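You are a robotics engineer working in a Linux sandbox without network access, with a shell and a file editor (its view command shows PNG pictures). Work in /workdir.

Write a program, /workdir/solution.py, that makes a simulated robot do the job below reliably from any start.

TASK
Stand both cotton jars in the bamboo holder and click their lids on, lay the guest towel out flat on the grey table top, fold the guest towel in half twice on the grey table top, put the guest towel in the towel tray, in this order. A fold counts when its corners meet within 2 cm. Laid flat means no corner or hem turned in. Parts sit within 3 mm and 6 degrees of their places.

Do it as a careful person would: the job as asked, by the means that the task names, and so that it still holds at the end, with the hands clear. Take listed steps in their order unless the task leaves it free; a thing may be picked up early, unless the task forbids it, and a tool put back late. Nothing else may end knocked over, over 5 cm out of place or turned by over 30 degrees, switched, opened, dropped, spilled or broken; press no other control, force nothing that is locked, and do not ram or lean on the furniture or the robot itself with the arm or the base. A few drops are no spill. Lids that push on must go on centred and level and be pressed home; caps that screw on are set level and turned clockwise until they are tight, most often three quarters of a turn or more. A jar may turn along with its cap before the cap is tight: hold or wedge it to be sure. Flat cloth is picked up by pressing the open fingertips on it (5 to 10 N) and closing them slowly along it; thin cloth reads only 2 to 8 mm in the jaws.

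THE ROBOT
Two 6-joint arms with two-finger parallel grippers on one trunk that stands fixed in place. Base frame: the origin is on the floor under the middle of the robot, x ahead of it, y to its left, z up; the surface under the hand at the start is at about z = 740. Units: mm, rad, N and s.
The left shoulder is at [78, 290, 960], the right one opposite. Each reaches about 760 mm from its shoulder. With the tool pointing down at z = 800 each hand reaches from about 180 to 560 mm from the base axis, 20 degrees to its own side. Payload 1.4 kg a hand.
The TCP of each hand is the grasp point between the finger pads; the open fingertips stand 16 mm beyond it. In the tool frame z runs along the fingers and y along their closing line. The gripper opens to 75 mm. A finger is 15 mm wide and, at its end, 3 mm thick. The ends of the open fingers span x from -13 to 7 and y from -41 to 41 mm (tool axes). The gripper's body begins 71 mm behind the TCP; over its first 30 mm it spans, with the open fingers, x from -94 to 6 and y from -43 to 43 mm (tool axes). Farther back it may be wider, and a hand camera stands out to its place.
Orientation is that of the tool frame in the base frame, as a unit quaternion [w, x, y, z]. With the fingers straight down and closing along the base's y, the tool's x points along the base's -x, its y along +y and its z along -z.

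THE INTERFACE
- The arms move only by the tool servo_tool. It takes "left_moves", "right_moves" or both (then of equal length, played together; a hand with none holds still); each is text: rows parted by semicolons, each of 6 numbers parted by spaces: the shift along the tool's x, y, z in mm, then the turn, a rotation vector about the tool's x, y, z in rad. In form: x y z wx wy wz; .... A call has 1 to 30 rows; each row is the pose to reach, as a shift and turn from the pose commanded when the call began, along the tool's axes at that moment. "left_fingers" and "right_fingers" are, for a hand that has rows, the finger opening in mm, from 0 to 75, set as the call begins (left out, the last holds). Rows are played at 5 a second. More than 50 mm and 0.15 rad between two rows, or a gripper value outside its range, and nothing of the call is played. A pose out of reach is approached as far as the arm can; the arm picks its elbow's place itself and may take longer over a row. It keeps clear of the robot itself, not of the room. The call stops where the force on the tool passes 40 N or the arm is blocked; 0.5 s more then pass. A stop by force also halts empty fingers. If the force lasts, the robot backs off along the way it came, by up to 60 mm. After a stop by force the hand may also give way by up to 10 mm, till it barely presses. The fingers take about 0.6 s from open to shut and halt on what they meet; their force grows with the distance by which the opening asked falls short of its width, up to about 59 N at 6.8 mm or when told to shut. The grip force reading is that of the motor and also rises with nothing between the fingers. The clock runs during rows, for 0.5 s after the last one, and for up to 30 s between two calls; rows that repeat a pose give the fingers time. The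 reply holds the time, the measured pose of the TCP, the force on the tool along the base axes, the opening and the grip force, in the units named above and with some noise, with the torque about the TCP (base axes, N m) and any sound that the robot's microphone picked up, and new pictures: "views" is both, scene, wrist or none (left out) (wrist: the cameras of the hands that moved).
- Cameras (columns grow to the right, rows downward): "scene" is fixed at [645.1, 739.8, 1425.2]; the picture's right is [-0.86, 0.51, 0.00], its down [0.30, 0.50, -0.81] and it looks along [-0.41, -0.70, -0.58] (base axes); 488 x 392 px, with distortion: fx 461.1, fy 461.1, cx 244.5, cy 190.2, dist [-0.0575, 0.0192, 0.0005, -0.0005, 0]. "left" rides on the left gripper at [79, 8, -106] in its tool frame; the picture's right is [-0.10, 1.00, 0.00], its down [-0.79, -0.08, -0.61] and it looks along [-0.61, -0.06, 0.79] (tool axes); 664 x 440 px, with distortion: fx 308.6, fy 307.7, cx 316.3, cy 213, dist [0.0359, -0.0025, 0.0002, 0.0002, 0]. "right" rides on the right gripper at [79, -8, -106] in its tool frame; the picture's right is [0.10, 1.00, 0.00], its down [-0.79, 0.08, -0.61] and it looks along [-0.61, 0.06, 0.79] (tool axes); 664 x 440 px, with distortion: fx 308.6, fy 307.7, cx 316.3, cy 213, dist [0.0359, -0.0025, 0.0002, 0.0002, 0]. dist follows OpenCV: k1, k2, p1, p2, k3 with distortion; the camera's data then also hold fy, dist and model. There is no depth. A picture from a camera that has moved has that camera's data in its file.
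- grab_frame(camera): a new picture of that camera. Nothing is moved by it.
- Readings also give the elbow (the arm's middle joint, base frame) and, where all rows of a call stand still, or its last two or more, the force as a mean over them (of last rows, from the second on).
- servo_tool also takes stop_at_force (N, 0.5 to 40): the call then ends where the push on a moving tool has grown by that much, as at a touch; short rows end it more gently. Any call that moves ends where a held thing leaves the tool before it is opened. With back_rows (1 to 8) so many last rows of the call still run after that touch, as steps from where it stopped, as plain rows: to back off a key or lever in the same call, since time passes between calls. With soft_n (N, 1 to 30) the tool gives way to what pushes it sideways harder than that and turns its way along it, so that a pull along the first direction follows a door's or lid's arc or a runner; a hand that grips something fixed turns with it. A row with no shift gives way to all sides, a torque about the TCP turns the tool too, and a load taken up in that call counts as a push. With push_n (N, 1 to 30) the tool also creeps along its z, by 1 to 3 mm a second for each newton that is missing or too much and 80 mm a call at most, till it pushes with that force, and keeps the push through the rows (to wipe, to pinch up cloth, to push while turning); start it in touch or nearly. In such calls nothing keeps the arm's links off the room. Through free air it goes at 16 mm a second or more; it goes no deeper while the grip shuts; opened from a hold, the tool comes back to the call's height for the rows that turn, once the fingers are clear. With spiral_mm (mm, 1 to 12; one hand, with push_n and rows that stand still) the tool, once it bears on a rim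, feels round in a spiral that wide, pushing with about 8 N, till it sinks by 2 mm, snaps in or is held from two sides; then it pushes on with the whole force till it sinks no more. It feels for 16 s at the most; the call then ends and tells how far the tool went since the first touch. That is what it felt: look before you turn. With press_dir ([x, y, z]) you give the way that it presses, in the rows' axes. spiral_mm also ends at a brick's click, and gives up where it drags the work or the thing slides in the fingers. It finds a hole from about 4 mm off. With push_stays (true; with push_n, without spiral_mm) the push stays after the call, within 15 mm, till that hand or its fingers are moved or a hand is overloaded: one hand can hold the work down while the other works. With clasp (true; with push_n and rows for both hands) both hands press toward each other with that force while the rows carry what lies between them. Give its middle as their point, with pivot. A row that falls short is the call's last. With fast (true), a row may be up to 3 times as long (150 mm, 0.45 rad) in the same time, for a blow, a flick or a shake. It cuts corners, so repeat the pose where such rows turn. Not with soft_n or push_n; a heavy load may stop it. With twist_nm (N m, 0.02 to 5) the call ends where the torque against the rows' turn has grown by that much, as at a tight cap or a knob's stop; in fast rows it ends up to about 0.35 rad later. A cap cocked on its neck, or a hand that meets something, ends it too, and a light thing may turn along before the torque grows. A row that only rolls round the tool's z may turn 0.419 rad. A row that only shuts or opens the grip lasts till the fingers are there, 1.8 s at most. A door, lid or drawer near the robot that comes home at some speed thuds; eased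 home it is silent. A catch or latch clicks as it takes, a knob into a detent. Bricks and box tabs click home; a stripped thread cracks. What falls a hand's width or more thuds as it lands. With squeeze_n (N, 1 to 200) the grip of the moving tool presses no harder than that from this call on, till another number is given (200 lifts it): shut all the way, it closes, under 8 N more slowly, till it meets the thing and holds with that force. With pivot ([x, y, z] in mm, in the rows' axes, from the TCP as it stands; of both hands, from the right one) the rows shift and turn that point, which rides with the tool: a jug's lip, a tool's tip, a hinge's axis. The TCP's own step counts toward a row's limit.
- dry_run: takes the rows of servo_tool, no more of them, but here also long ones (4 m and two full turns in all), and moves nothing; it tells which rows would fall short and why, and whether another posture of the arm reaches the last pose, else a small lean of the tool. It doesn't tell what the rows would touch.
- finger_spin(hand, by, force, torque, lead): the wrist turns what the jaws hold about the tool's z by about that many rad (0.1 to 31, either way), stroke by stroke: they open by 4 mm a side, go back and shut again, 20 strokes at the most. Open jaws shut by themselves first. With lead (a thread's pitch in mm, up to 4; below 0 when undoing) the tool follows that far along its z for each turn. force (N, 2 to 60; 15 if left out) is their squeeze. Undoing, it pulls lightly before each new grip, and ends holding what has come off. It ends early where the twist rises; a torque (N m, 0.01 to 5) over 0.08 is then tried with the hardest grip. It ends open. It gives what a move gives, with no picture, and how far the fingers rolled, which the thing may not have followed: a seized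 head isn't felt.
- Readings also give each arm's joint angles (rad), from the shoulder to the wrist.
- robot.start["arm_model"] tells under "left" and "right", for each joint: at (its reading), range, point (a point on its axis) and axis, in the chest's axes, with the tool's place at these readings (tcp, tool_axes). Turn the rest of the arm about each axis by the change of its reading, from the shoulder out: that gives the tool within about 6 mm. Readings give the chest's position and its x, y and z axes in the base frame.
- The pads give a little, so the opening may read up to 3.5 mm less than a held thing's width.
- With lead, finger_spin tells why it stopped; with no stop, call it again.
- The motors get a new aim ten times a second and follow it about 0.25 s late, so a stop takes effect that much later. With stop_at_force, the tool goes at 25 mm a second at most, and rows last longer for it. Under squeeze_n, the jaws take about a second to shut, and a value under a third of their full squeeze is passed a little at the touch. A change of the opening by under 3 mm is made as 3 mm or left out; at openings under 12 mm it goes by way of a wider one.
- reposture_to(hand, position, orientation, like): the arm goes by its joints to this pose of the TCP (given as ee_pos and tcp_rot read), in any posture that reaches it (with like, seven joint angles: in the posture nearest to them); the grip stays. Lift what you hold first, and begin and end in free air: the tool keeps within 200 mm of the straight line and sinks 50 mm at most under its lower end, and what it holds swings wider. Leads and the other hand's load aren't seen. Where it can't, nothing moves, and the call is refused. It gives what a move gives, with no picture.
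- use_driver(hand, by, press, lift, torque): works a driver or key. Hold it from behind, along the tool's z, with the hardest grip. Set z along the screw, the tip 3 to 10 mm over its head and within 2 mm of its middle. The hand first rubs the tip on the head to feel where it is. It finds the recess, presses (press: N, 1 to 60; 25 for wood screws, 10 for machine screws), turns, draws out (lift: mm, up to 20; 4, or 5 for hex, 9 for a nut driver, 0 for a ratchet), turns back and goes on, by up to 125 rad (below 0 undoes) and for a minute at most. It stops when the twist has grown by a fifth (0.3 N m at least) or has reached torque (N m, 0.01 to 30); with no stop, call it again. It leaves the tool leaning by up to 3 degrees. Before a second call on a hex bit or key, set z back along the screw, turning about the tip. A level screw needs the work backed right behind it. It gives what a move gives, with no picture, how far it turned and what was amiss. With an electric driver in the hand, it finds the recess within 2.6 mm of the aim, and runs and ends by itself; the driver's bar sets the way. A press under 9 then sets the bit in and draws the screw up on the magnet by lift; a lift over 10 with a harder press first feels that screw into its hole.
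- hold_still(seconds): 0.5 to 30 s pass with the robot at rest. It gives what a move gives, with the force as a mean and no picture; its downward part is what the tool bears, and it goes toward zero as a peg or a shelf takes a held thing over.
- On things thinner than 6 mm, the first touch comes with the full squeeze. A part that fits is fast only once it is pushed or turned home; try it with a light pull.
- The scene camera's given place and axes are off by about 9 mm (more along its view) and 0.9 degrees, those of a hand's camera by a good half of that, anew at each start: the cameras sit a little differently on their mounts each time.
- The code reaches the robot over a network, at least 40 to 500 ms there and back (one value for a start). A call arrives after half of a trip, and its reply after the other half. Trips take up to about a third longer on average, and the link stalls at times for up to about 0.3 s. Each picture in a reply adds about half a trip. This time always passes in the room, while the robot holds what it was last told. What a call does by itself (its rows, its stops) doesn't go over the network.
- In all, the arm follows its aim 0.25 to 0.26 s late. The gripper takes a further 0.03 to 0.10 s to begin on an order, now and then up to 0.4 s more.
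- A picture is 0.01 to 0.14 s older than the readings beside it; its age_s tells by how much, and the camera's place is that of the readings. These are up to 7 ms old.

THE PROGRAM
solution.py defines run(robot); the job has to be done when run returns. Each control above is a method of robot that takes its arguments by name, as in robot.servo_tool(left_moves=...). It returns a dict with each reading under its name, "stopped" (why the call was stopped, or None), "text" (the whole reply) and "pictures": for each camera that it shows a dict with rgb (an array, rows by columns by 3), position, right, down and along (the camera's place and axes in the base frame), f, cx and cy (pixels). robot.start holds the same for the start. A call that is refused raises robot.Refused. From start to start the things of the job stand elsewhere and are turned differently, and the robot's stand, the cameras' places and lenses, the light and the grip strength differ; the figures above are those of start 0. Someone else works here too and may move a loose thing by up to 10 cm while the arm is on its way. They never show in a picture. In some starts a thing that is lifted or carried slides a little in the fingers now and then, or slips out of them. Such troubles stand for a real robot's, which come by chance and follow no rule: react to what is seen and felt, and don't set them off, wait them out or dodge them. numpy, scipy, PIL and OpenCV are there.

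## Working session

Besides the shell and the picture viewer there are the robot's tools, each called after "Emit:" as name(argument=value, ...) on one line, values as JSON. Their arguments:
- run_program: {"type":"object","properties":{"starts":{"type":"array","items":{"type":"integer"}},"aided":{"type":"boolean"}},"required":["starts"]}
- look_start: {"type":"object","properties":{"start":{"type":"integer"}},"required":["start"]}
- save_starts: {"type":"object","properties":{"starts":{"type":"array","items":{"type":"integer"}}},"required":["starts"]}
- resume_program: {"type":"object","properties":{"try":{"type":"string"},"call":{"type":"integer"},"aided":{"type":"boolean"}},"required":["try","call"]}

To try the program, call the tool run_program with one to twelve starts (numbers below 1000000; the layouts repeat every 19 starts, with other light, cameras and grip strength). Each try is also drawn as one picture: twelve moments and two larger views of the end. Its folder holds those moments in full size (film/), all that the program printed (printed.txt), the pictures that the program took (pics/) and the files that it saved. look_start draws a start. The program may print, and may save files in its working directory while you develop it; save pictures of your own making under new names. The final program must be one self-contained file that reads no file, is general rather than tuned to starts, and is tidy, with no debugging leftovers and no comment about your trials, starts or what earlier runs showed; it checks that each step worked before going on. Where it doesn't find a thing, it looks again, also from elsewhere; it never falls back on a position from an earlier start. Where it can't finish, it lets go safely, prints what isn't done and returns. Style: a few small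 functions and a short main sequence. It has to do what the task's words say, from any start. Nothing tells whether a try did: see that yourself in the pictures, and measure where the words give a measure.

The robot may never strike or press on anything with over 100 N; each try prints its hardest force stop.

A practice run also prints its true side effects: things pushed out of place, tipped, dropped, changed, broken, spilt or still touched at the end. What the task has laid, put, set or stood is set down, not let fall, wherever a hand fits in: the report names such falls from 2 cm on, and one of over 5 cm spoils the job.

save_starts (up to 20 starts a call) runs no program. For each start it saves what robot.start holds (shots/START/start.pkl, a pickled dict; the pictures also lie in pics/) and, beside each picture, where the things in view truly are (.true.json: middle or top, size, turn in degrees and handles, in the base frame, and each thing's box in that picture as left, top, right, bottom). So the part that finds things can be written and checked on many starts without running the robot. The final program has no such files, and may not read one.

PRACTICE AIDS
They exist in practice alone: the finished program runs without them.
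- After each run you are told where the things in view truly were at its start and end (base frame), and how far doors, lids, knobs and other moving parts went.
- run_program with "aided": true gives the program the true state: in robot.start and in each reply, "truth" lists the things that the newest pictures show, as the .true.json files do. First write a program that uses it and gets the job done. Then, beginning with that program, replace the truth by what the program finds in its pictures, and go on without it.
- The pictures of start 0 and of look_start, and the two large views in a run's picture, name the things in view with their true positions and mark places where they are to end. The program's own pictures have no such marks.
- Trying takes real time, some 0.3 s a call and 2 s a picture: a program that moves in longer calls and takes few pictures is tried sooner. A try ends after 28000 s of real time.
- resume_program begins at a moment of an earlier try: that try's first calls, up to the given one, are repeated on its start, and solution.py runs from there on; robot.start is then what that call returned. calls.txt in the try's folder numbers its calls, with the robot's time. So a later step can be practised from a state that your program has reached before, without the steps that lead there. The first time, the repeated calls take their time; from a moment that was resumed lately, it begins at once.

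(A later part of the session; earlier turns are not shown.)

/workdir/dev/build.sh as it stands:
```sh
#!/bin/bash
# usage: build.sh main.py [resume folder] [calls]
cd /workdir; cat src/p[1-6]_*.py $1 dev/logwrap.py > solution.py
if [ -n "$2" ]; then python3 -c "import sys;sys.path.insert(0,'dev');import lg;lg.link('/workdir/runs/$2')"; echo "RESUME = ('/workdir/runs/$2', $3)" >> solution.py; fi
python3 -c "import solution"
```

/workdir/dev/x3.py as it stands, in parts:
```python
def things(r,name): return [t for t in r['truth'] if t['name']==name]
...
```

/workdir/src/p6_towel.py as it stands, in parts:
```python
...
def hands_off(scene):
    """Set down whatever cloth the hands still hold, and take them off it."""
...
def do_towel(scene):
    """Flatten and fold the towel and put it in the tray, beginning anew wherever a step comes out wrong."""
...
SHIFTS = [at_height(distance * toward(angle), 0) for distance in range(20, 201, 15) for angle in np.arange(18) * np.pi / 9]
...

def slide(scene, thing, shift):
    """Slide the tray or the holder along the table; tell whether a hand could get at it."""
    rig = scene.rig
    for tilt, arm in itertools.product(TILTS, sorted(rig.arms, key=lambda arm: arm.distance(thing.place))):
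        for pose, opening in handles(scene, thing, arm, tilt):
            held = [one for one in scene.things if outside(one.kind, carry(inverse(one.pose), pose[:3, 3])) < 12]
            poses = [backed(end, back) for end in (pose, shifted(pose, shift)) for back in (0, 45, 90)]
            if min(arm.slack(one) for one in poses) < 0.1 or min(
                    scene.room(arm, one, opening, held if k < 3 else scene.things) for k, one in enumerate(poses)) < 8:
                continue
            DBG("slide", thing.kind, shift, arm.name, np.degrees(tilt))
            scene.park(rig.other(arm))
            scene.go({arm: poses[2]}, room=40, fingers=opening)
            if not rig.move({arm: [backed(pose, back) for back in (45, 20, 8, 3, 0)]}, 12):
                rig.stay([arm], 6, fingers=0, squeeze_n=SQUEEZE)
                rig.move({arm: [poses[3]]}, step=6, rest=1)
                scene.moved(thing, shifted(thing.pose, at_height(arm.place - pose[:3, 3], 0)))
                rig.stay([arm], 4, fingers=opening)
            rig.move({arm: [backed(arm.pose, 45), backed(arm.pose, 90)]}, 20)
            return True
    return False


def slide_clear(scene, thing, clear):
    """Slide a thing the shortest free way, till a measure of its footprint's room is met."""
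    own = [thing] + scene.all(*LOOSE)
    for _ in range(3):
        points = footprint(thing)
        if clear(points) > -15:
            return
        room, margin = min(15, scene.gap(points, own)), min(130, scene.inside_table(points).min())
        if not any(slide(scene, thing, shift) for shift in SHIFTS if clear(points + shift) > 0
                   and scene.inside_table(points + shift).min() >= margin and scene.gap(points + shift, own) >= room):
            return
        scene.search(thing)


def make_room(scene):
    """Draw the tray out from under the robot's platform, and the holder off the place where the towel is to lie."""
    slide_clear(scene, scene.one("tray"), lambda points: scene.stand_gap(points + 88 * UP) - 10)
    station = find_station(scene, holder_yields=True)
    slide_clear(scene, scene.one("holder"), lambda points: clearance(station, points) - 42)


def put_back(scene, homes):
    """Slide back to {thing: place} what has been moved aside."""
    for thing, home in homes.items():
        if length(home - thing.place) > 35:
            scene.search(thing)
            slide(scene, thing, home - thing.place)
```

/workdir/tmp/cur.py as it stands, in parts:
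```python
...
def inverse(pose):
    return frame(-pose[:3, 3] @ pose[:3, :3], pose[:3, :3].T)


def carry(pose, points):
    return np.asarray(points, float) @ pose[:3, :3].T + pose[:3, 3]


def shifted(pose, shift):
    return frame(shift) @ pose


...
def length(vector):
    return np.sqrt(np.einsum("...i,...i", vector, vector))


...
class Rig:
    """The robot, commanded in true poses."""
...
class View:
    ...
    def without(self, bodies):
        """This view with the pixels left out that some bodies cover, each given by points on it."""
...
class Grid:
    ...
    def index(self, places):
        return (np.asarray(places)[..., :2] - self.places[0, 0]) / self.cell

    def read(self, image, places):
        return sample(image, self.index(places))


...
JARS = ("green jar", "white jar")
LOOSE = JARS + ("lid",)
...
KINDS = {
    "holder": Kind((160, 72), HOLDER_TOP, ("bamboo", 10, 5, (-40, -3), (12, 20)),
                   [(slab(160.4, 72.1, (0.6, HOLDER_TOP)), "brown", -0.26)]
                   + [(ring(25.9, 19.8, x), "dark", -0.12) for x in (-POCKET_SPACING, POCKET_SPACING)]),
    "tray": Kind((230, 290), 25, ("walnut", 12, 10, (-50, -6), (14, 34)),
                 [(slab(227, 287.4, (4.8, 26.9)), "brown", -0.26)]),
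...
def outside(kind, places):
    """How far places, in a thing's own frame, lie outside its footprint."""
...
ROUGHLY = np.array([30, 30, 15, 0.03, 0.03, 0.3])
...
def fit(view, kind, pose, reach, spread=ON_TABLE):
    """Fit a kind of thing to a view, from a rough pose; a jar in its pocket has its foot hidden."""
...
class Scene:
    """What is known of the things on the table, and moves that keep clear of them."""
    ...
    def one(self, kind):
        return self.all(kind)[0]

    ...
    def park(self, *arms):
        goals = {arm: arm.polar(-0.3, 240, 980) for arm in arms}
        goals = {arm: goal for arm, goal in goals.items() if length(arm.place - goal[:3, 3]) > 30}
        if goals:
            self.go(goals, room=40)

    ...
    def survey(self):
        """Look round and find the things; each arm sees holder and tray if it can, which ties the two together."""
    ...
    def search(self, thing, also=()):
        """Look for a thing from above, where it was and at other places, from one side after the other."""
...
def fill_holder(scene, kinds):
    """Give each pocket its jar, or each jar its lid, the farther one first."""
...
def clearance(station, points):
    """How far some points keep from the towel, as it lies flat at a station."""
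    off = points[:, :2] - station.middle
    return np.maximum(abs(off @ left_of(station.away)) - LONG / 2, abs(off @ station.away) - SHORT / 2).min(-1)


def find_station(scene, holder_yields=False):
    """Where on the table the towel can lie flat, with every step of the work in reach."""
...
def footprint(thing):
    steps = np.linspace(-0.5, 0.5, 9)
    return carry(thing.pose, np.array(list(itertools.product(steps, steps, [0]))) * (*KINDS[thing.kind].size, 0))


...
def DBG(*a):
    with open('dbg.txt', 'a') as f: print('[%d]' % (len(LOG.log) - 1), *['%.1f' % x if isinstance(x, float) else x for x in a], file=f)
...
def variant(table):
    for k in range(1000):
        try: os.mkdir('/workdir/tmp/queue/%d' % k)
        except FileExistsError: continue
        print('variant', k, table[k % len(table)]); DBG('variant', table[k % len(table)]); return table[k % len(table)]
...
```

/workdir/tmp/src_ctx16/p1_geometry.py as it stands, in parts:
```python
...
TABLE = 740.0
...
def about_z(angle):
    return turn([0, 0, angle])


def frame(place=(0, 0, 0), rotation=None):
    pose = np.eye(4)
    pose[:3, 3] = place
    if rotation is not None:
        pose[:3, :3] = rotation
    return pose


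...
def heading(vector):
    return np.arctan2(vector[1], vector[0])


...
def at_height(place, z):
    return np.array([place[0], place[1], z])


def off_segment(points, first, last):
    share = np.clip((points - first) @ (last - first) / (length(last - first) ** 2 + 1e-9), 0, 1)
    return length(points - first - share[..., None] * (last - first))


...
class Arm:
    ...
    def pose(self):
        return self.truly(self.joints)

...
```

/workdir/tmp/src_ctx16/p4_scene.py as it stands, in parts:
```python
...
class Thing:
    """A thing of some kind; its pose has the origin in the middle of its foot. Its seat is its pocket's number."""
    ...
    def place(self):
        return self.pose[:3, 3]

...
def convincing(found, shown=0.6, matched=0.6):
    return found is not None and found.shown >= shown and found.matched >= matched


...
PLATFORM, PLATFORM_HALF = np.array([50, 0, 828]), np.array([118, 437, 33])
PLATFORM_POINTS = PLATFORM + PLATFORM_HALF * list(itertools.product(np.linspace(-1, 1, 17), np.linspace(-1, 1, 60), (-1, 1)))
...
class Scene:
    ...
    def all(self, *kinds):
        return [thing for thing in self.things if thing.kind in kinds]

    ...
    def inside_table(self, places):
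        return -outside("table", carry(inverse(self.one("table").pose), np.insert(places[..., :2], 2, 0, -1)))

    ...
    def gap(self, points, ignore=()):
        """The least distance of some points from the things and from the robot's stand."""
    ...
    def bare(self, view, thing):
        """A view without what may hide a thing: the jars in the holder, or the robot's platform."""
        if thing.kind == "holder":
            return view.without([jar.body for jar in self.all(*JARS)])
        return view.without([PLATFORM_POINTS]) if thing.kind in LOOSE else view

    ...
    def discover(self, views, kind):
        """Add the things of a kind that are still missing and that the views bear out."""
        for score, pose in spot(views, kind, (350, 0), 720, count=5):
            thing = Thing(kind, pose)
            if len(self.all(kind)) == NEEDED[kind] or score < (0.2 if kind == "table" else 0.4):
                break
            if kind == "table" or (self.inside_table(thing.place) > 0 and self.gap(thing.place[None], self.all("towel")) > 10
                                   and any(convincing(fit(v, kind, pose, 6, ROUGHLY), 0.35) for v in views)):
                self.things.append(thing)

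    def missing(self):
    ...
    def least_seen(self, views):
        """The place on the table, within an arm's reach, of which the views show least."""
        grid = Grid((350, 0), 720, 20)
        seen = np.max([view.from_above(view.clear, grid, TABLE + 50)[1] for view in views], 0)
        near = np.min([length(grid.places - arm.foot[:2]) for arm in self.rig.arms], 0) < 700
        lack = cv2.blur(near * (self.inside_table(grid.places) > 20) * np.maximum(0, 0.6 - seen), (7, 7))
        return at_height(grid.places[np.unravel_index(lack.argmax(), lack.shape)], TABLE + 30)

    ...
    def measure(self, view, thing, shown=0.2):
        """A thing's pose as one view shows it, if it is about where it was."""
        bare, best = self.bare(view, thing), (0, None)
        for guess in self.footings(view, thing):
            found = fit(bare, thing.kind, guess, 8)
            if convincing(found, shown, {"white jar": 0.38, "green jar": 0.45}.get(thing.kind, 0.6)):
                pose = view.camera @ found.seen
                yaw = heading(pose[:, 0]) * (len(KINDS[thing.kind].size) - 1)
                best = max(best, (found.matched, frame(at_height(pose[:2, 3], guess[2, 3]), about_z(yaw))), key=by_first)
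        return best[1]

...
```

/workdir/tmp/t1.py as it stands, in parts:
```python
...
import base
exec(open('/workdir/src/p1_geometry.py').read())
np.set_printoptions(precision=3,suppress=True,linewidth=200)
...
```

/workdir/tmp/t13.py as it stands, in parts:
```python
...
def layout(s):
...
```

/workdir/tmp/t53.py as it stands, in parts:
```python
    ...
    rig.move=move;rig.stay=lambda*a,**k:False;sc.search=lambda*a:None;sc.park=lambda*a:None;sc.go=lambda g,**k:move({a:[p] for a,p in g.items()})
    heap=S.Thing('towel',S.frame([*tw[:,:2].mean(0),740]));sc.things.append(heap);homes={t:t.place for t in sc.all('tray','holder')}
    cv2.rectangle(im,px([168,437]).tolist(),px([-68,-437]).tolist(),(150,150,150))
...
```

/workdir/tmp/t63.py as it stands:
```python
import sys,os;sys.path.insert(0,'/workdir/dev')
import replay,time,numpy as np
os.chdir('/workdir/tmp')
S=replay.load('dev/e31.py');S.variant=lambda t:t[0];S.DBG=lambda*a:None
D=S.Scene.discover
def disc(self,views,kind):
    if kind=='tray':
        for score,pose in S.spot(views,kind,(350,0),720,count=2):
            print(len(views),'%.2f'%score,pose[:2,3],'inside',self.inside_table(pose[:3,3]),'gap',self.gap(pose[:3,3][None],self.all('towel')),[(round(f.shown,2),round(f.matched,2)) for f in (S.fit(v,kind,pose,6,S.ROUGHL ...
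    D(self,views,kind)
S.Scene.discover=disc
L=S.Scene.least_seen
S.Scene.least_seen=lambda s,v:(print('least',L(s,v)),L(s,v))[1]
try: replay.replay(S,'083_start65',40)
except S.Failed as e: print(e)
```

```bash
cd /workdir; python3 - <<'E'
s=open('src/p4_scene.py').read()
def rep(a,b):
    global s
    assert s.count(a)==1,(a,s.count(a)); s=s.replace(a,b)
rep('return view.without([PLATFORM_POINTS]) if thing.kind in LOOSE else view','return view if thing.kind == "table" else view.without([PLATFORM_POINTS])')
rep('''            if kind == "table" or (self.inside_table(thing.place) > 0 and self.gap(thing.place[None], self.all("towel")) > 10
                                   and any(convincing(fit(v, kind, pose, 6, ROUGHLY), 0.35) for v in views)):
                self.things.append(thing)
''','''            if kind == "table":
                self.things.append(thing)
            elif self.inside_table(thing.place) > 0 and self.gap(thing.place[None], self.all("towel")) > 10:
                for view in views:
                    found = fit(self.bare(view, thing), kind, pose, 24 if kind == "tray" else 6, ROUGHLY)
                    if convincing(found, 0.35):
                        self.things.append(Thing(kind, upright(view.camera @ found.seen, TABLE)) if kind == "tray" else thing)
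                        break
''')
rep('''        lack = cv2.blur(near * (self.inside_table(grid.places) > 20) * np.maximum(0, 0.6 - seen), (7, 7))''',
'''        open_top = (self.inside_table(grid.places) > 20) & (abs(grid.places - PLATFORM[:2]) > PLATFORM_HALF[:2] + 20).any(-1)
        lack = cv2.blur(near * open_top * np.maximum(0, 0.6 - seen), (7, 7))''')
rep('''                pose = view.camera @ found.seen
                yaw = heading(pose[:, 0]) * (len(KINDS[thing.kind].size) - 1)
                best = max(best, (found.matched, frame(at_height(pose[:2, 3], guess[2, 3]), about_z(yaw))), key=by_first)
''','''                pose = upright(view.camera @ found.seen, guess[2, 3])
                best = max(best, (found.matched, frame(pose[:3, 3]) if thing.kind in LOOSE else pose), key=by_first)
''')
open('src/p4_scene.py','w').write(s)
s=open('src/p1_geometry.py').read()
rep('''def off_segment(''','''def upright(pose, z):
    return frame(at_height(pose[:2, 3], z), about_z(heading(pose[:, 0])))


def off_segment(''')
open('src/p1_geometry.py','w').write(s)
E
python3 tmp/t63.py | cut -c1-200; cat dev/tsurvey.py; cat src/p5_jars.py
```

```text
18 0.58 [  40. -520.] inside 213.3001345963931 gap 83.0 []
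18 0.21 [-120.  350.] inside -519.2215869171393 gap 55.0 []
import sys,time;sys.path.insert(0,'/workdir/dev')
from lg import *
for p in ('p1_geometry','p2_motion','p3_vision','p4_scene'): exec(compile(open(f'/workdir/src/{p}.py').read(),p,'exec'))
np.set_printoptions(precision=2,suppress=True,linewidth=200)
NAME={'bamboo holder':'holder','cotton bud jar':'white jar','cotton pad jar':'green jar','bamboo lid':'lid','towel tray':'tray','grey table top':'table'}
def load(F,upto=999):
    L=link(F)[:upto]
    class R: start=L[0][2]
    rig=Rig(R);views=[];truth={}
    for i,(_,_,r) in enumerate(L):
        if 'left_ee_pos' in r: rig.note(r)
        for t in r.get('truth') or []:
            c=t.get('centre',t.get('top'))
            if t['name'] in NAME: truth.setdefault((NAME[t['name']],round(c[0]/20),round(c[1]/20)),(NAME[t['name']],np.array(c[:2]),t.get('yaw')))
        for a in rig.arms:
            p=(r.get('pictures') or {}).get(a.name)
            if p and i: views.append(View(a,dict(p,rgb=rgb(F,p)),rig.other(a).body()))
    return rig,views,list(truth.values())
def overlay(v,things):
    im=v.picture['rgb'][...,::-1].copy();im[~v.clear]//=2
    for t in things:
        seen=inverse(v.camera)@t.pose
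        for body,_,_ in KINDS[t.kind].outlines:
            P=carry(seen,silhouette(seen,body)[0])
            for u in v.pixels(P[P[:,2]>30]):
                if abs(u).max()<2000: cv2.circle(im,(u*16).astype(int).tolist(),10,(0,0,255),-1,cv2.LINE_AA,4)
    return im
if __name__=='__main__':
  Z={};V,M=pickle.load(open('/workdir/tmp/grip.pkl','rb'))
  for run in sys.argv[1:]:
    s=int(run.split('start')[1]);rig,views,truth=load('/workdir/runs/'+run);t0=time.time();out=[]
    for k,a in enumerate(rig.arms):
        P=[v.picture for v in views if v.arm is a];
        if 0: m=M[2*s+k];ref=frame(CAMERA_MOUNT[a.name][:3,3]+m[:3],CAMERA_MOUNT[a.name][:3,:3]@turn(m[3:]*.01));out.append(twist_of(ref@inverse(a.mount))*[1,1,1,57,57,57])
    sc=Scene(rig);sc.calibrate(views);things=sc.things;S=sc.sightings;mis=adjust(rig.arms,S,1)
    A=[];B=[]
    for t in things:
        c=[x for x in truth if x[0]==t.kind]
        A.append(t.place[:2]);B.append(min(c,key=lambda x:length(x[1]-t.place[:2]))[1] if c else t.place[:2])
    A=np.array(A);B=np.array(B);ok=length(A-B)<70;a0=A[ok].mean(0);b0=B[ok].mean(0);u,_,vt=np.linalg.svd((A[ok]-a0).T@(B[ok]-b0));E=(A-a0)@u@vt+b0-B
    print(run,'%.0fs'%(time.time()-t0),'mount',np.abs(out).max(0) if out else '','gauge',b0-a0,'mis',np.percentile(mis,[50,90,100]))
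    print('   ',' '.join('%s[%d,%d]%.1f'%(t.kind,sum(x.thing is t and x.arm.side>0 for x in S),sum(x.thing is t and x.arm.side<0 for x in S),length(e)) for t,e in zip(things,E)))
    for x,m in zip(S,mis):
        d=twist_of(inverse(x.thing.pose)@x.arm.truly(x.joints)@x.arm.mount@x.fit.seen);Z.setdefault(x.thing.kind,[]).append([d[2],m,x.fit.matched,x.fit.shown])
    pickle.dump(([(a.errors,a.mount,a.white) for a in rig.arms],[(t.kind,t.pose) for t in things]),open(f'/workdir/tmp/cal{s}.pkl','wb'))
  for k,v in Z.items(): print(k,np.percentile(v,[10,50,90],axis=0).T.tolist().__repr__()[:0],*np.percentile(v,[10,50,90],axis=0).T)
  cv2.imwrite('/workdir/tmp/v.png',montage([overlay(v,things)[:330] for v in views],3,.8))


# ---------------------------------------------------------------- jars and lids

SQUEEZE = 40
EASY_REACH = 655
LONG_SLIDE = 12
TILTS = np.radians([0, 10, -10, 20, -20, 30, -30, 38, -40, 45, 50, 55, 60])
# For picking up and for letting go: the jaws' opening; and the width that they then hold.
Jaws = namedtuple("Jaws", "taking leaving width")
JAWS = {"lid": Jaws(46, 34, 16), "green jar": Jaws(75, 66, 49), "white jar": Jaws(75, 66, 49)}
Plan = namedtuple("Plan", "cost thing arm tilt take_yaw put_yaw", defaults=[None] * 5)
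IN_HAND = np.array([2.0, 2.0, 3.0, 0.015, 0.015, 0.3])


class Lost(Failed):
    """A thing is not where it was thought to be; the arguments are the thing and other places to try."""


def hand_on(kind, place, yaw, tilt):
    """The tool's pose when it holds a jar by its wall, or a lid by its knob, that stands at a place."""
    rotation = aimed(yaw, tilt)
    if kind == "lid":
        height, pad = LID_TOP + 1.5 + 7 * np.cos(tilt) + 6 * abs(np.sin(tilt)), [0, 0, 9]
    else:
        height, pad = 40 + 8 * abs(np.sin(tilt)), [-3, 0, 3]
    return frame(place + UP * height - rotation @ pad, rotation)


def backed(pose, distance):
    return pose @ frame([0, 0, -distance])


def best_yaw(scene, arm, thing, place, tilt, opening):
    """The cost and heading of the best way to hold a thing at a place with some tilt."""
    best = (np.inf, 0.0)
    touching = [t for t in scene.things if t is thing or t.kind == "towel" or length(t.place[:2] - place[:2]) < 10]
    free = copy.copy(arm)
    free.held = None
    for swerve in sorted(np.radians(np.arange(-90, 91, 15)), key=abs):
        yaw = arm.bearing(place) + swerve
        pose = hand_on(thing.kind, place, yaw, tilt)
        slack = min(arm.slack(p) for p in (pose, backed(pose, 85), shifted(pose, 40 * UP)))
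        barred = any(length(twist_of(inverse(pose) @ other) * np.repeat([1, 100], 3)) < 30 for other in scene.barred)
        if slack < 0.03 or abs(swerve) > best[0] or barred:
            continue
        room = min(scene.room(free, backed(pose, back), opening, touching) for back in (0, 45, 95))
        if room > 3:
            best = min(best, (abs(swerve) + 0.15 * max(0, 14 - room) + 6 * max(0, 0.25 - slack), yaw))
    return best


def plan_carry(scene, thing, source, target):
    """The easiest way to carry a thing from one place to another in one grip; endless cost if none."""
    jaws, best = JAWS[thing.kind], Plan(np.inf)
    for arm, tilt in itertools.product(scene.rig.arms, TILTS):
        lean = 2 * abs(tilt) + 10 * max(0, tilt - 0.8) * (thing.kind == "lid")
        if lean < best.cost and max(arm.distance(source), arm.distance(target)) < 740:
            put_cost, put_yaw = best_yaw(scene, arm, thing, target, tilt, jaws.leaving)
            if put_cost < best.cost:
                take_cost, take_yaw = best_yaw(scene, arm, thing, source, tilt, jaws.taking)
                best = min(best, Plan(lean + take_cost + put_cost, thing, arm, tilt, take_yaw, put_yaw), key=by_first)
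    return best


def free_places(scene, near, count):
    """Places on the table, within easy reach and with room round them, the nearest first."""
    places = [at_height(p, TABLE) for p in Grid(near, 420, 60).places.reshape(-1, 2)]
    places = [p for p in places if 260 < min(arm.distance(p) for arm in scene.rig.arms) < 560
              and scene.inside_table(p) > 60 and min(scene.gap(p[None]), p[0] - 190) > 65]
    return sorted(places, key=lambda p: length(p[:2] - near[:2]))[:count]


def plan_relay(scene, thing, target):
    """A free place from which a thing is easily brought to its target: the cost in all, and the plan to get there."""
    best = (np.inf, None, None)
    for place in free_places(scene, (thing.place + target) / 2, 20):
        onward = plan_carry(scene, thing, place, target).cost
        if onward < best[0]:
            plan = plan_carry(scene, thing, thing.place, place)
            best = min(best, (onward + plan.cost, place, plan), key=by_first)
    return best


def holding(arm):
    return -5 < arm.opening - JAWS[arm.held.kind].width < 3


def take(scene, plan):
    """Close in on a thing, looking at it twice on the way, and grip it."""
    rig, arm, thing, jaws = scene.rig, plan.arm, plan.thing, JAWS[plan.thing.kind]
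    scene.park(rig.other(arm))

    def grip(back):
        return backed(hand_on(thing.kind, thing.place, plan.take_yaw, plan.tilt), back)

    view = scene.look({arm: grip(95)}, fingers=75)[0]
    off = scene.refind(view, thing)
    DBG("take", thing.kind, off, thing.place)
    if off is None or off > 15:
        raise Lost(thing)
    rig.move({arm: [grip(50)]}, step=20, fingers=max(60, jaws.taking))
    off = scene.refind(rig.views(arm)[0], thing)
    DBG("take", thing.kind, off, thing.place)
    if off is not None and off <= 10:
        rig.move({arm: [grip(back) for back in (30, 20, 12, 8, 4, 2, 0)]}, 10, fingers=jaws.taking)
    if length(arm.place - grip(0)[:3, 3]) > 8:
        scene.barred += [grip(0)] * rig.stopped
        rig.move({arm: [backed(arm.pose, 45)]})
        raise Lost(thing)
    DBG("at grip", twist_of(inverse(grip(0)) @ arm.pose)[:3])
    arm.held = Thing(thing.kind, inverse(arm.pose) @ thing.pose)
    arm.held.pose[1, 3] = 0
    rig.stay([arm], 6, fingers=0, squeeze_n=SQUEEZE)
    scene.moved(thing, thing.pose)
    scene.things.remove(thing)


def let_go(scene, arm, thing, place):
    """Open the fingers, rise clear and draw back; the thing is thought to stand at a place then."""
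    scene.rig.stay([arm], 4, fingers=JAWS[thing.kind].leaving)
    arm.held, thing.pose = None, frame(place)
    scene.things.append(thing)
    scene.rig.move({arm: [shifted(backed(arm.pose, back), up * UP) for back, up in ((0, 5), (0, 10), (5, 12), (80, 12))]}, 20)


def check_grip(scene, plan):
    """If the thing has left the fingers, it is somewhere on the way here."""
    if not holding(plan.arm):
        DBG("DROPPED", plan.arm.opening, NEWS())
        here, source = plan.arm.place, plan.thing.place
        let_go(scene, plan.arm, plan.thing, at_height(here, TABLE))
        raise Lost(plan.thing, source, (here + source) / 2)


def see_held(view):
    """Measure how far the held thing has slid in the fingers; a jar's outline tells only of a long slide."""
    arm, held = view.arm, view.arm.held
    slides = [(0, 0, 0), (5, 0, 0), (10, 0, 0)]
    if held.kind != "lid":
        slides = itertools.product(range(0, 45, 7), (0, 10), (0, 0.2, -0.2))
    best = (0.4, held.pose)
    for down, aside, swing in slides:
        guess = nudge([aside, 0, 0, 0, swing, 0]) @ held.pose @ frame(-down * UP)
        found = fit(view, held.kind, arm.pose @ guess, 8, IN_HAND)
        if convincing(found, 0.25, 0):
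            pose = arm.mount @ found.seen
            best = max(best, (found.matched + 0.1 * (length(pose[:3, 3] - held.place) < 10), pose), key=by_first)
    slid = length(best[1][:3, 3] - held.place)
    DBG("held", held.kind, (best[1] - held.pose)[:3, 3], 57 * twist_of(inverse(held.pose) @ best[1])[3:], "%.2f" % best[0])
    if held.kind == "lid" or slid > LONG_SLIDE:
        held.pose = best[1]
    return slid


def upright_at(arm, place, yaw):
    """The tool's pose that stands what it holds upright at a place."""
    tool = inverse(arm.held.pose)
    return frame(place, about_z(yaw - heading(tool[:, 1]) + np.pi / 2)) @ tool


def foot(arm):
    return (arm.pose @ arm.held.pose)[:3, 3]


def hover(scene, plan, place):
    """Carry the held thing close to a place; give the view from there, less that thing, and how far it has slid."""
    arm = plan.arm
    goal = upright_at(arm, place, plan.put_yaw)
    poses = [shifted(backed(goal, back), up * UP) for back, up in ((65, 0), (50, 22), (30, 40), (0, 50))]
    check_grip(scene, plan)
    scene.park(scene.rig.other(arm))
    for _ in range(2):
        stopped = scene.go({arm: next((p for p in poses if scene.room(arm, p) > 10), poses[-1])}, step=23, rest=1)
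        check_grip(scene, plan)
        if not stopped:
            break
    view = scene.rig.views(arm)[0]
    slid = see_held(view)
    return view.without([Thing(arm.held.kind, arm.pose @ arm.held.pose).body]), slid


def lower(scene, plan, place, depth):
    """Lower the held thing into a hole of some depth, feeling round if it meets the rim; tell whether it is in."""
    rig, arm = scene.rig, plan.arm
    over = upright_at(arm, place + (depth + 7) * UP, plan.put_yaw)
    rig.move({arm: [raised(over, (arm.place[2] + over[2, 3]) / 2), over]}, step=5, stop_at_force=18)
    for force in (14, 22):
        check_grip(scene, plan)
        rig.move({arm: [upright_at(arm, place - (2 if depth else 12) * UP, plan.put_yaw)]}, step=3, stop_at_force=force)
        DBG("down", rig.stopped, foot(arm) - place, arm.force)
        if foot(arm)[2] - place[2] < (4 if depth else 8):
            return True
        if see_held(rig.views(arm)[0]) > LONG_SLIDE:
            return False
        if depth:
            rig.stay([arm], 4, push_n=10, spiral_mm=5, press_dir=(-UP @ arm.pose[:3, :3]).round(4).tolist())
            DBG("spiral", foot(arm) - place, arm.force, NEWS())
    return foot(arm)[2] - place[2] < 4


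def click(rig, arm):
    """Press the held lid down, harder the second time, till it is heard to snap home."""
    for force in (25, 32):
        if "snap" not in rig.heard:
            rig.press(arm, force)
            DBG("click", force, foot(arm), arm.force, NEWS())
    return "snap" in rig.heard


def pockets(scene):
    return carry(scene.one("holder").pose, [[x, 0, POCKET_FLOOR] for x in (-POCKET_SPACING, POCKET_SPACING)])


def reach_to(scene, place):
    return min(arm.distance(place) for arm in scene.rig.arms)


def seated(scene, kinds, index):
    return [thing for thing in scene.all(*kinds) if thing.seat == index]


def seat(scene, kind, index):
    """What a jar or lid is to stand on at one of the pockets, where exactly, and how deep it sinks in."""
    if kind != "lid":
        return scene.one("holder"), pockets(scene)[index], HOLDER_TOP - POCKET_FLOOR
    jar = seated(scene, JARS, index)[0]
    return jar, jar.place + UP * (JAR_HEIGHT - LID_PLUG), LID_PLUG


def bring_home(scene, plan, index):
    """Bring the held thing into its seat, measuring that on the way; tell whether it got there."""
    rig, arm, thing, holder, searched = scene.rig, plan.arm, plan.thing, scene.one("holder"), False
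    for _ in range(5):
        support, place, _ = seat(scene, thing.kind, index)
        cost, yaw = best_yaw(scene, arm, thing, place, plan.tilt, JAWS[thing.kind].leaving)
        if cost == np.inf:
            break
        plan, before = plan._replace(put_yaw=yaw), support.pose
        view, slid = hover(scene, plan, place)
        if slid > LONG_SLIDE:
            break
        off = scene.refind(view, support)
        DBG("support", support.kind, off, support.place)
        if not searched and (off is None or off > 10 and support is not holder):
            support.pose, searched = before, True
            scene.search(holder)
        elif off is None or off <= 10:
            rig.heard, searched = "", False
            done = lower(scene, plan, *seat(scene, thing.kind, index)[1:]) and (thing.kind != "lid" or click(rig, arm))
            scene.moved(holder, holder.pose)
            if done:
                return True
            rig.move({arm: [shifted(arm.pose, 25 * UP)]}, step=10)
    return False


def put_aside(scene, plan, places):
    """Set the held thing down on the table, at the first of some places that the hand gets to."""
    for place in places:
        cost, yaw = best_yaw(scene, plan.arm, plan.thing, place, plan.tilt, JAWS[plan.thing.kind].leaving)
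        if cost < np.inf:
            plan = plan._replace(put_yaw=yaw)
            hover(scene, plan, place)
            if not lower(scene, plan, place, 0):
                lower(scene, plan, place, 0)
            return let_go(scene, plan.arm, plan.thing, place)
    raise Failed("there is no place to put the %s down" % plan.thing.kind)


def draw_holder(scene, arm):
    """If a pocket is beyond easy reach, draw the holder nearer by the jar that a hand holds in it."""
    holder, far = scene.one("holder"), max(pockets(scene), key=lambda p: reach_to(scene, p))
    if reach_to(scene, far) <= EASY_REACH + 10:
        return
    outline = carry(holder.pose, np.vstack([ring(36, 0, x) for x in (-50, 0, 50)]))
    pulls = [at_height(-toward(one.bearing(far) + aside) * (one.distance(far) - EASY_REACH) / np.cos(aside), 0)
             for one in scene.rig.arms for aside in (0, 0.35, -0.35, 0.7, -0.7)]
    pulls = [pull for pull in pulls if arm.slack(shifted(arm.pose, pull)) > 0] or [np.zeros(3)]
    others = scene.all("towel", "holder") + [jar for jar in scene.all(*JARS) if jar.seat is not None]
    pull = max(pulls, key=lambda pull: min(25, scene.gap(outline + pull, others)) - 0.1 * length(pull))
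    DBG("pull", pull)
    scene.rig.move({arm: [shifted(arm.pose, pull + 2 * UP)]}, step=6)
    scene.moved(holder, shifted(holder.pose, pull))


def fill_pocket(scene, kinds, empty):
    """Carry the handiest loose jar or lid to an empty seat, or else to a place from which that is easier."""
    index = next((k for k in empty if reach_to(scene, pockets(scene)[k]) < EASY_REACH + 40), empty[-1])
    place = seat(scene, kinds[0], index)[1]
    loose = seated(scene, kinds, None)
    loose = [thing for thing in loose if thing.place[2] > TABLE + 1] or loose
    plan = min((plan_carry(scene, thing, thing.place, place) for thing in loose), key=by_first)
    if plan.cost > 3:
        cost, aside, relay = min((plan_relay(scene, thing, place) for thing in loose), key=by_first)
        if cost < plan.cost:
            DBG("RELAY", relay.thing.kind, relay.arm.name, np.degrees(relay[3:]), aside)
            take(scene, relay)
            return put_aside(scene, relay, [aside] + free_places(scene, aside, 20))
    if plan.cost == np.inf:
        raise Failed("no hand can bring a %s to the holder" % loose[0].kind)
    DBG("PLAN", plan.thing.kind, plan.arm.name, np.degrees(plan[3:]), plan.cost)
    take(scene, plan)
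    home = bring_home(scene, plan, index)
    if home and kinds == JARS:
        draw_holder(scene, plan.arm)
        if index != empty[0]:
            scene.rig.move({plan.arm: [shifted(plan.arm.pose, 30 * UP)]}, step=8)
            index = next((k for k in empty if bring_home(scene, plan, k)), None)
    if not home or index is None:
        return put_aside(scene, plan, free_places(scene, plan.thing.place, 40))
    let_go(scene, plan.arm, plan.thing, seat(scene, plan.thing.kind, index)[1])
    plan.thing.seat = index
    confirm(scene, plan.arm, plan.thing)


def confirm(scene, arm, thing):
    """See that a jar or lid sits in its seat; if not, it counts as loose again."""
    view, holder = scene.rig.views(arm)[0], scene.one("holder")
    DBG("holder", scene.refind(view, holder))
    for again in (False, True):
        if again:
            view = scene.search(holder)
        pose = scene.measure(view, thing)
        DBG("confirm", pose is not None and pose[:3, 3] - thing.place)
        if pose is not None and length(pose[:3, 3] - thing.place) < 6:
            return
    thing.pose, thing.seat = frame(at_height(thing.place, TABLE)), None
    raise Lost(thing)


def fill_holder(scene, kinds):
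    """Give each pocket its jar, or each jar its lid, the farther one first."""
    for _ in range(12):
        empty = [k for k in (0, 1) if not seated(scene, kinds, k)]
        if not empty:
            return
        try:
            fill_pocket(scene, kinds, sorted(empty, key=lambda k: -reach_to(scene, pockets(scene)[k])))
        except Lost as lost:
            DBG("lost")
            scene.search(lost.args[0], lost.args[1:])
    raise Failed("a %s would not go into its place" % kinds[0])
```

```bash
cd /workdir; cat > tmp/t64.py <<'E'
import sys;sys.path.insert(0,'/workdir/tmp');from t13 import *
for s in range(19):
    sc,tw=layout(s);print(s,end=' ')
    try:
        st=S.find_station(sc);print('clear',[round(float(S.clearance(st,S.footprint(sc.one(k))))) for k in('tray','holder')])
    except S.Failed as e:print(e)
E
python3 tmp/t64.py
```

```text
0 there is no room on the table to lay the towel out
1 station -10.046151985979082 [ 400. -265.] 0.0 clear [88, 30]
2 station -15.314198428705366 [ 430. -115.] 0.0 clear [39, 22]
3 there is no room on the table to lay the towel out
4 station 14.327607692401106 [ 430. -130.] 0.0 clear [124, 74]
5 station -17.565912711909 [400.  35.] 0.0 clear [39, 20]
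6 station 11.87655154963281 [430. 125.] 0.0 clear [79, 75]
7 station -15.881938304148209 [ 400. -115.] 0.0 clear [39, 25]
8 there is no room on the table to lay the towel out
9 station 4.381955178408783 [445. -40.] 0.0 clear [64, 45]
10 station -31.411202661670835 [595. -25.] 20.0 clear [41, 43]
11 station 0.49009106476002673 [445.   5.] 0.0 clear [59, 38]
12 station -8.314825560090023 [430.  50.] 0.0 clear [54, 24]
13 station -0.6959776386329839 [ 430. -100.] 0.0 clear [54, 43]
14 station 14.549855972900781 [430. -70.] 0.0 clear [84, 68]
15 station -2.1162601606763145 [415.   5.] 0.0 clear [209, 31]
16 station -0.6380999232063502 [ 430. -235.] 0.0 clear [69, 56]
17 station 20.154743723539898 [430.  50.] 0.0 clear [104, 157]
18 station 13.570464779179808 [430. 140.] 0.0 clear [94, 89]
```

```bash
cd /workdir; python3 - <<'E'
s=open('src/p6_towel.py').read()
def rep(a,b):
    global s
    assert s.count(a)==1,(a,s.count(a)); s=s.replace(a,b)
rep('''def slide(scene, thing, shift):
    """Slide the tray or the holder along the table; tell whether a hand could get at it."""
    rig = scene.rig
''','''def slide(scene, thing, goal):
    """Slide the tray or the holder along the table toward a pose; tell whether a hand could get at it."""
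    rig, change = scene.rig, goal @ inverse(thing.pose)
''')
rep('''            held = [one for one in scene.things if outside(one.kind, carry(inverse(one.pose), pose[:3, 3])) < 12]
''','''            shift = carry(change, pose[:3, 3]) - pose[:3, 3]
            if length(shift) < 0.9 * length(goal[:3, 3] - thing.place):
                continue
            held = [one for one in scene.things if outside(one.kind, carry(inverse(one.pose), pose[:3, 3])) < 12]
''')
rep('''        if not any(slide(scene, thing, shift) for shift in SHIFTS''','''        if not any(slide(scene, thing, shifted(thing.pose, shift)) for shift in SHIFTS''')
a=s.index('def put_back')
s=s[:a]+'''def put_back(scene, homes):
    """Slide back to {thing: pose} what has been moved aside."""
    for thing, home in homes.items():
        for _ in range(3):
            if length(footprint(Thing(thing.kind, home)) - footprint(thing)).max() > 35:
                scene.search(thing)
                if slide(scene, thing, home):
                    scene.search(thing)
'''
open('src/p6_towel.py','w').write(s)
t=open('tmp/t53.py').read()
t=t.replace("homes={t:t.place","homes={t:t.pose");open('tmp/t53.py','w').write(t)
E
cat > dev/e31.py <<'E'

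def run(robot):
    global SCENE, BUDGET, AGAIN, PIVOT, SINK
    BUDGET, AGAIN = 2300, 1700
    PIVOT, SINK = variant([(60, [(90, 118, 0.5), (112, 66, 0.66), (122, 28, 0.66)]), (75, [(90, 118, 0.5), (122, 66, 0.66), (138, 28, 0.66)]),
                           (60, [(90, 118, 0.5), (125, 66, 0.66), (118, 28, 0.66)])])
    rig = Rig(robot)
    SCENE = scene = Scene(rig)
    scene.survey()
    homes = {thing: thing.pose for thing in scene.all("tray", "holder")}
    fill_holder(scene, JARS)
    fill_holder(scene, ("lid",))
    DBG("ROOM")
    make_room(scene)
    DBG("TOWEL")
    try:
        do_towel(scene)
    except TimeUp:
        print("time up")
        hands_off(scene)
    put_back(scene, homes)
    scene.park(*rig.arms)
E
timeout 550 python3 tmp/t53.py 2>&1 | sed -e 's/station [-0-9.]* //g' -e 's/lift.*\] slide/../' | cut -c1-200 | head -4; grep -n "def open_corner" -A6 src/p6_towel.py; grep -n "def lay_flat" -A8 src/p6_towel.py
```

```text
0 [430. -55.] 0.0 slide holder [16.5 93.6  0. ] left 10.0 [430. -70.] 0.0 f2 right tilt 0 .. holder [-16.4 -93.6  -0. ] left 10.0 1.2s
1 slide tray [-16.5 -93.6   0. ] right 0.0 [ 460. -235.] 10.0 slide holder [72.8 61.1  0. ] right 45.0 [ 445. -250.] 10.0 f2 right tilt 0 .. holder [-72.7 -61.    0. ] right 45.0 slide tray [16.5 93.5
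2 [430. -55.] 0.0 slide holder [47.5 82.3  0. ] left 0.0 [430. -70.] 0.0 f2 right tilt 0 .. holder [-47.4 -82.3   0. ] left 0.0 1.2s
3 slide tray [-16.5 -93.6   0. ] right 0.0 [ 445. -250.] 10.0 slide holder [185.   0.   0.] right 38.0 [ 445. -250.] 10.0 f2 right tilt 0 .. holder [-184.9    0.     0. ] right 38.0 slide tray [16.5 9
708:def open_corner(box, toward_it):
709-    """That corner of the rectangle round the folded towel which lies most in a direction."""
710-    at = (box @ toward_it).argmax()
711-    return OpenCorner(box[at], unit(box[np.argsort(-length(box - box[at]))[1:3]] - box[at]))
712-
713-
714-def fold_twice(scene, station, corners):
559:def lay_flat(scene, station, near, open_corner=None):
560-    """Spread the towel till it lies flat where it can be folded, and tell its corners."""
561-    held, hem_tries = None, 0
562-    if open_corner is not None:
563-        spots = [open_corner.place + inset * open_corner.axes.sum(0) for inset in (38, 55)]
564-        held, near = spread_from_heap(scene, station, spots, height=12, most=11), station.middle
565-    for count in range(ROUNDS):
566-        hands_off(scene)
567-        cloth = find_towel(scene, near); LIMIT()
```

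```bash
cd /workdir; dev/build.sh dev/e31.py; rm -rf tmp/queue; mkdir tmp/queue
```

```text
(no output)
```

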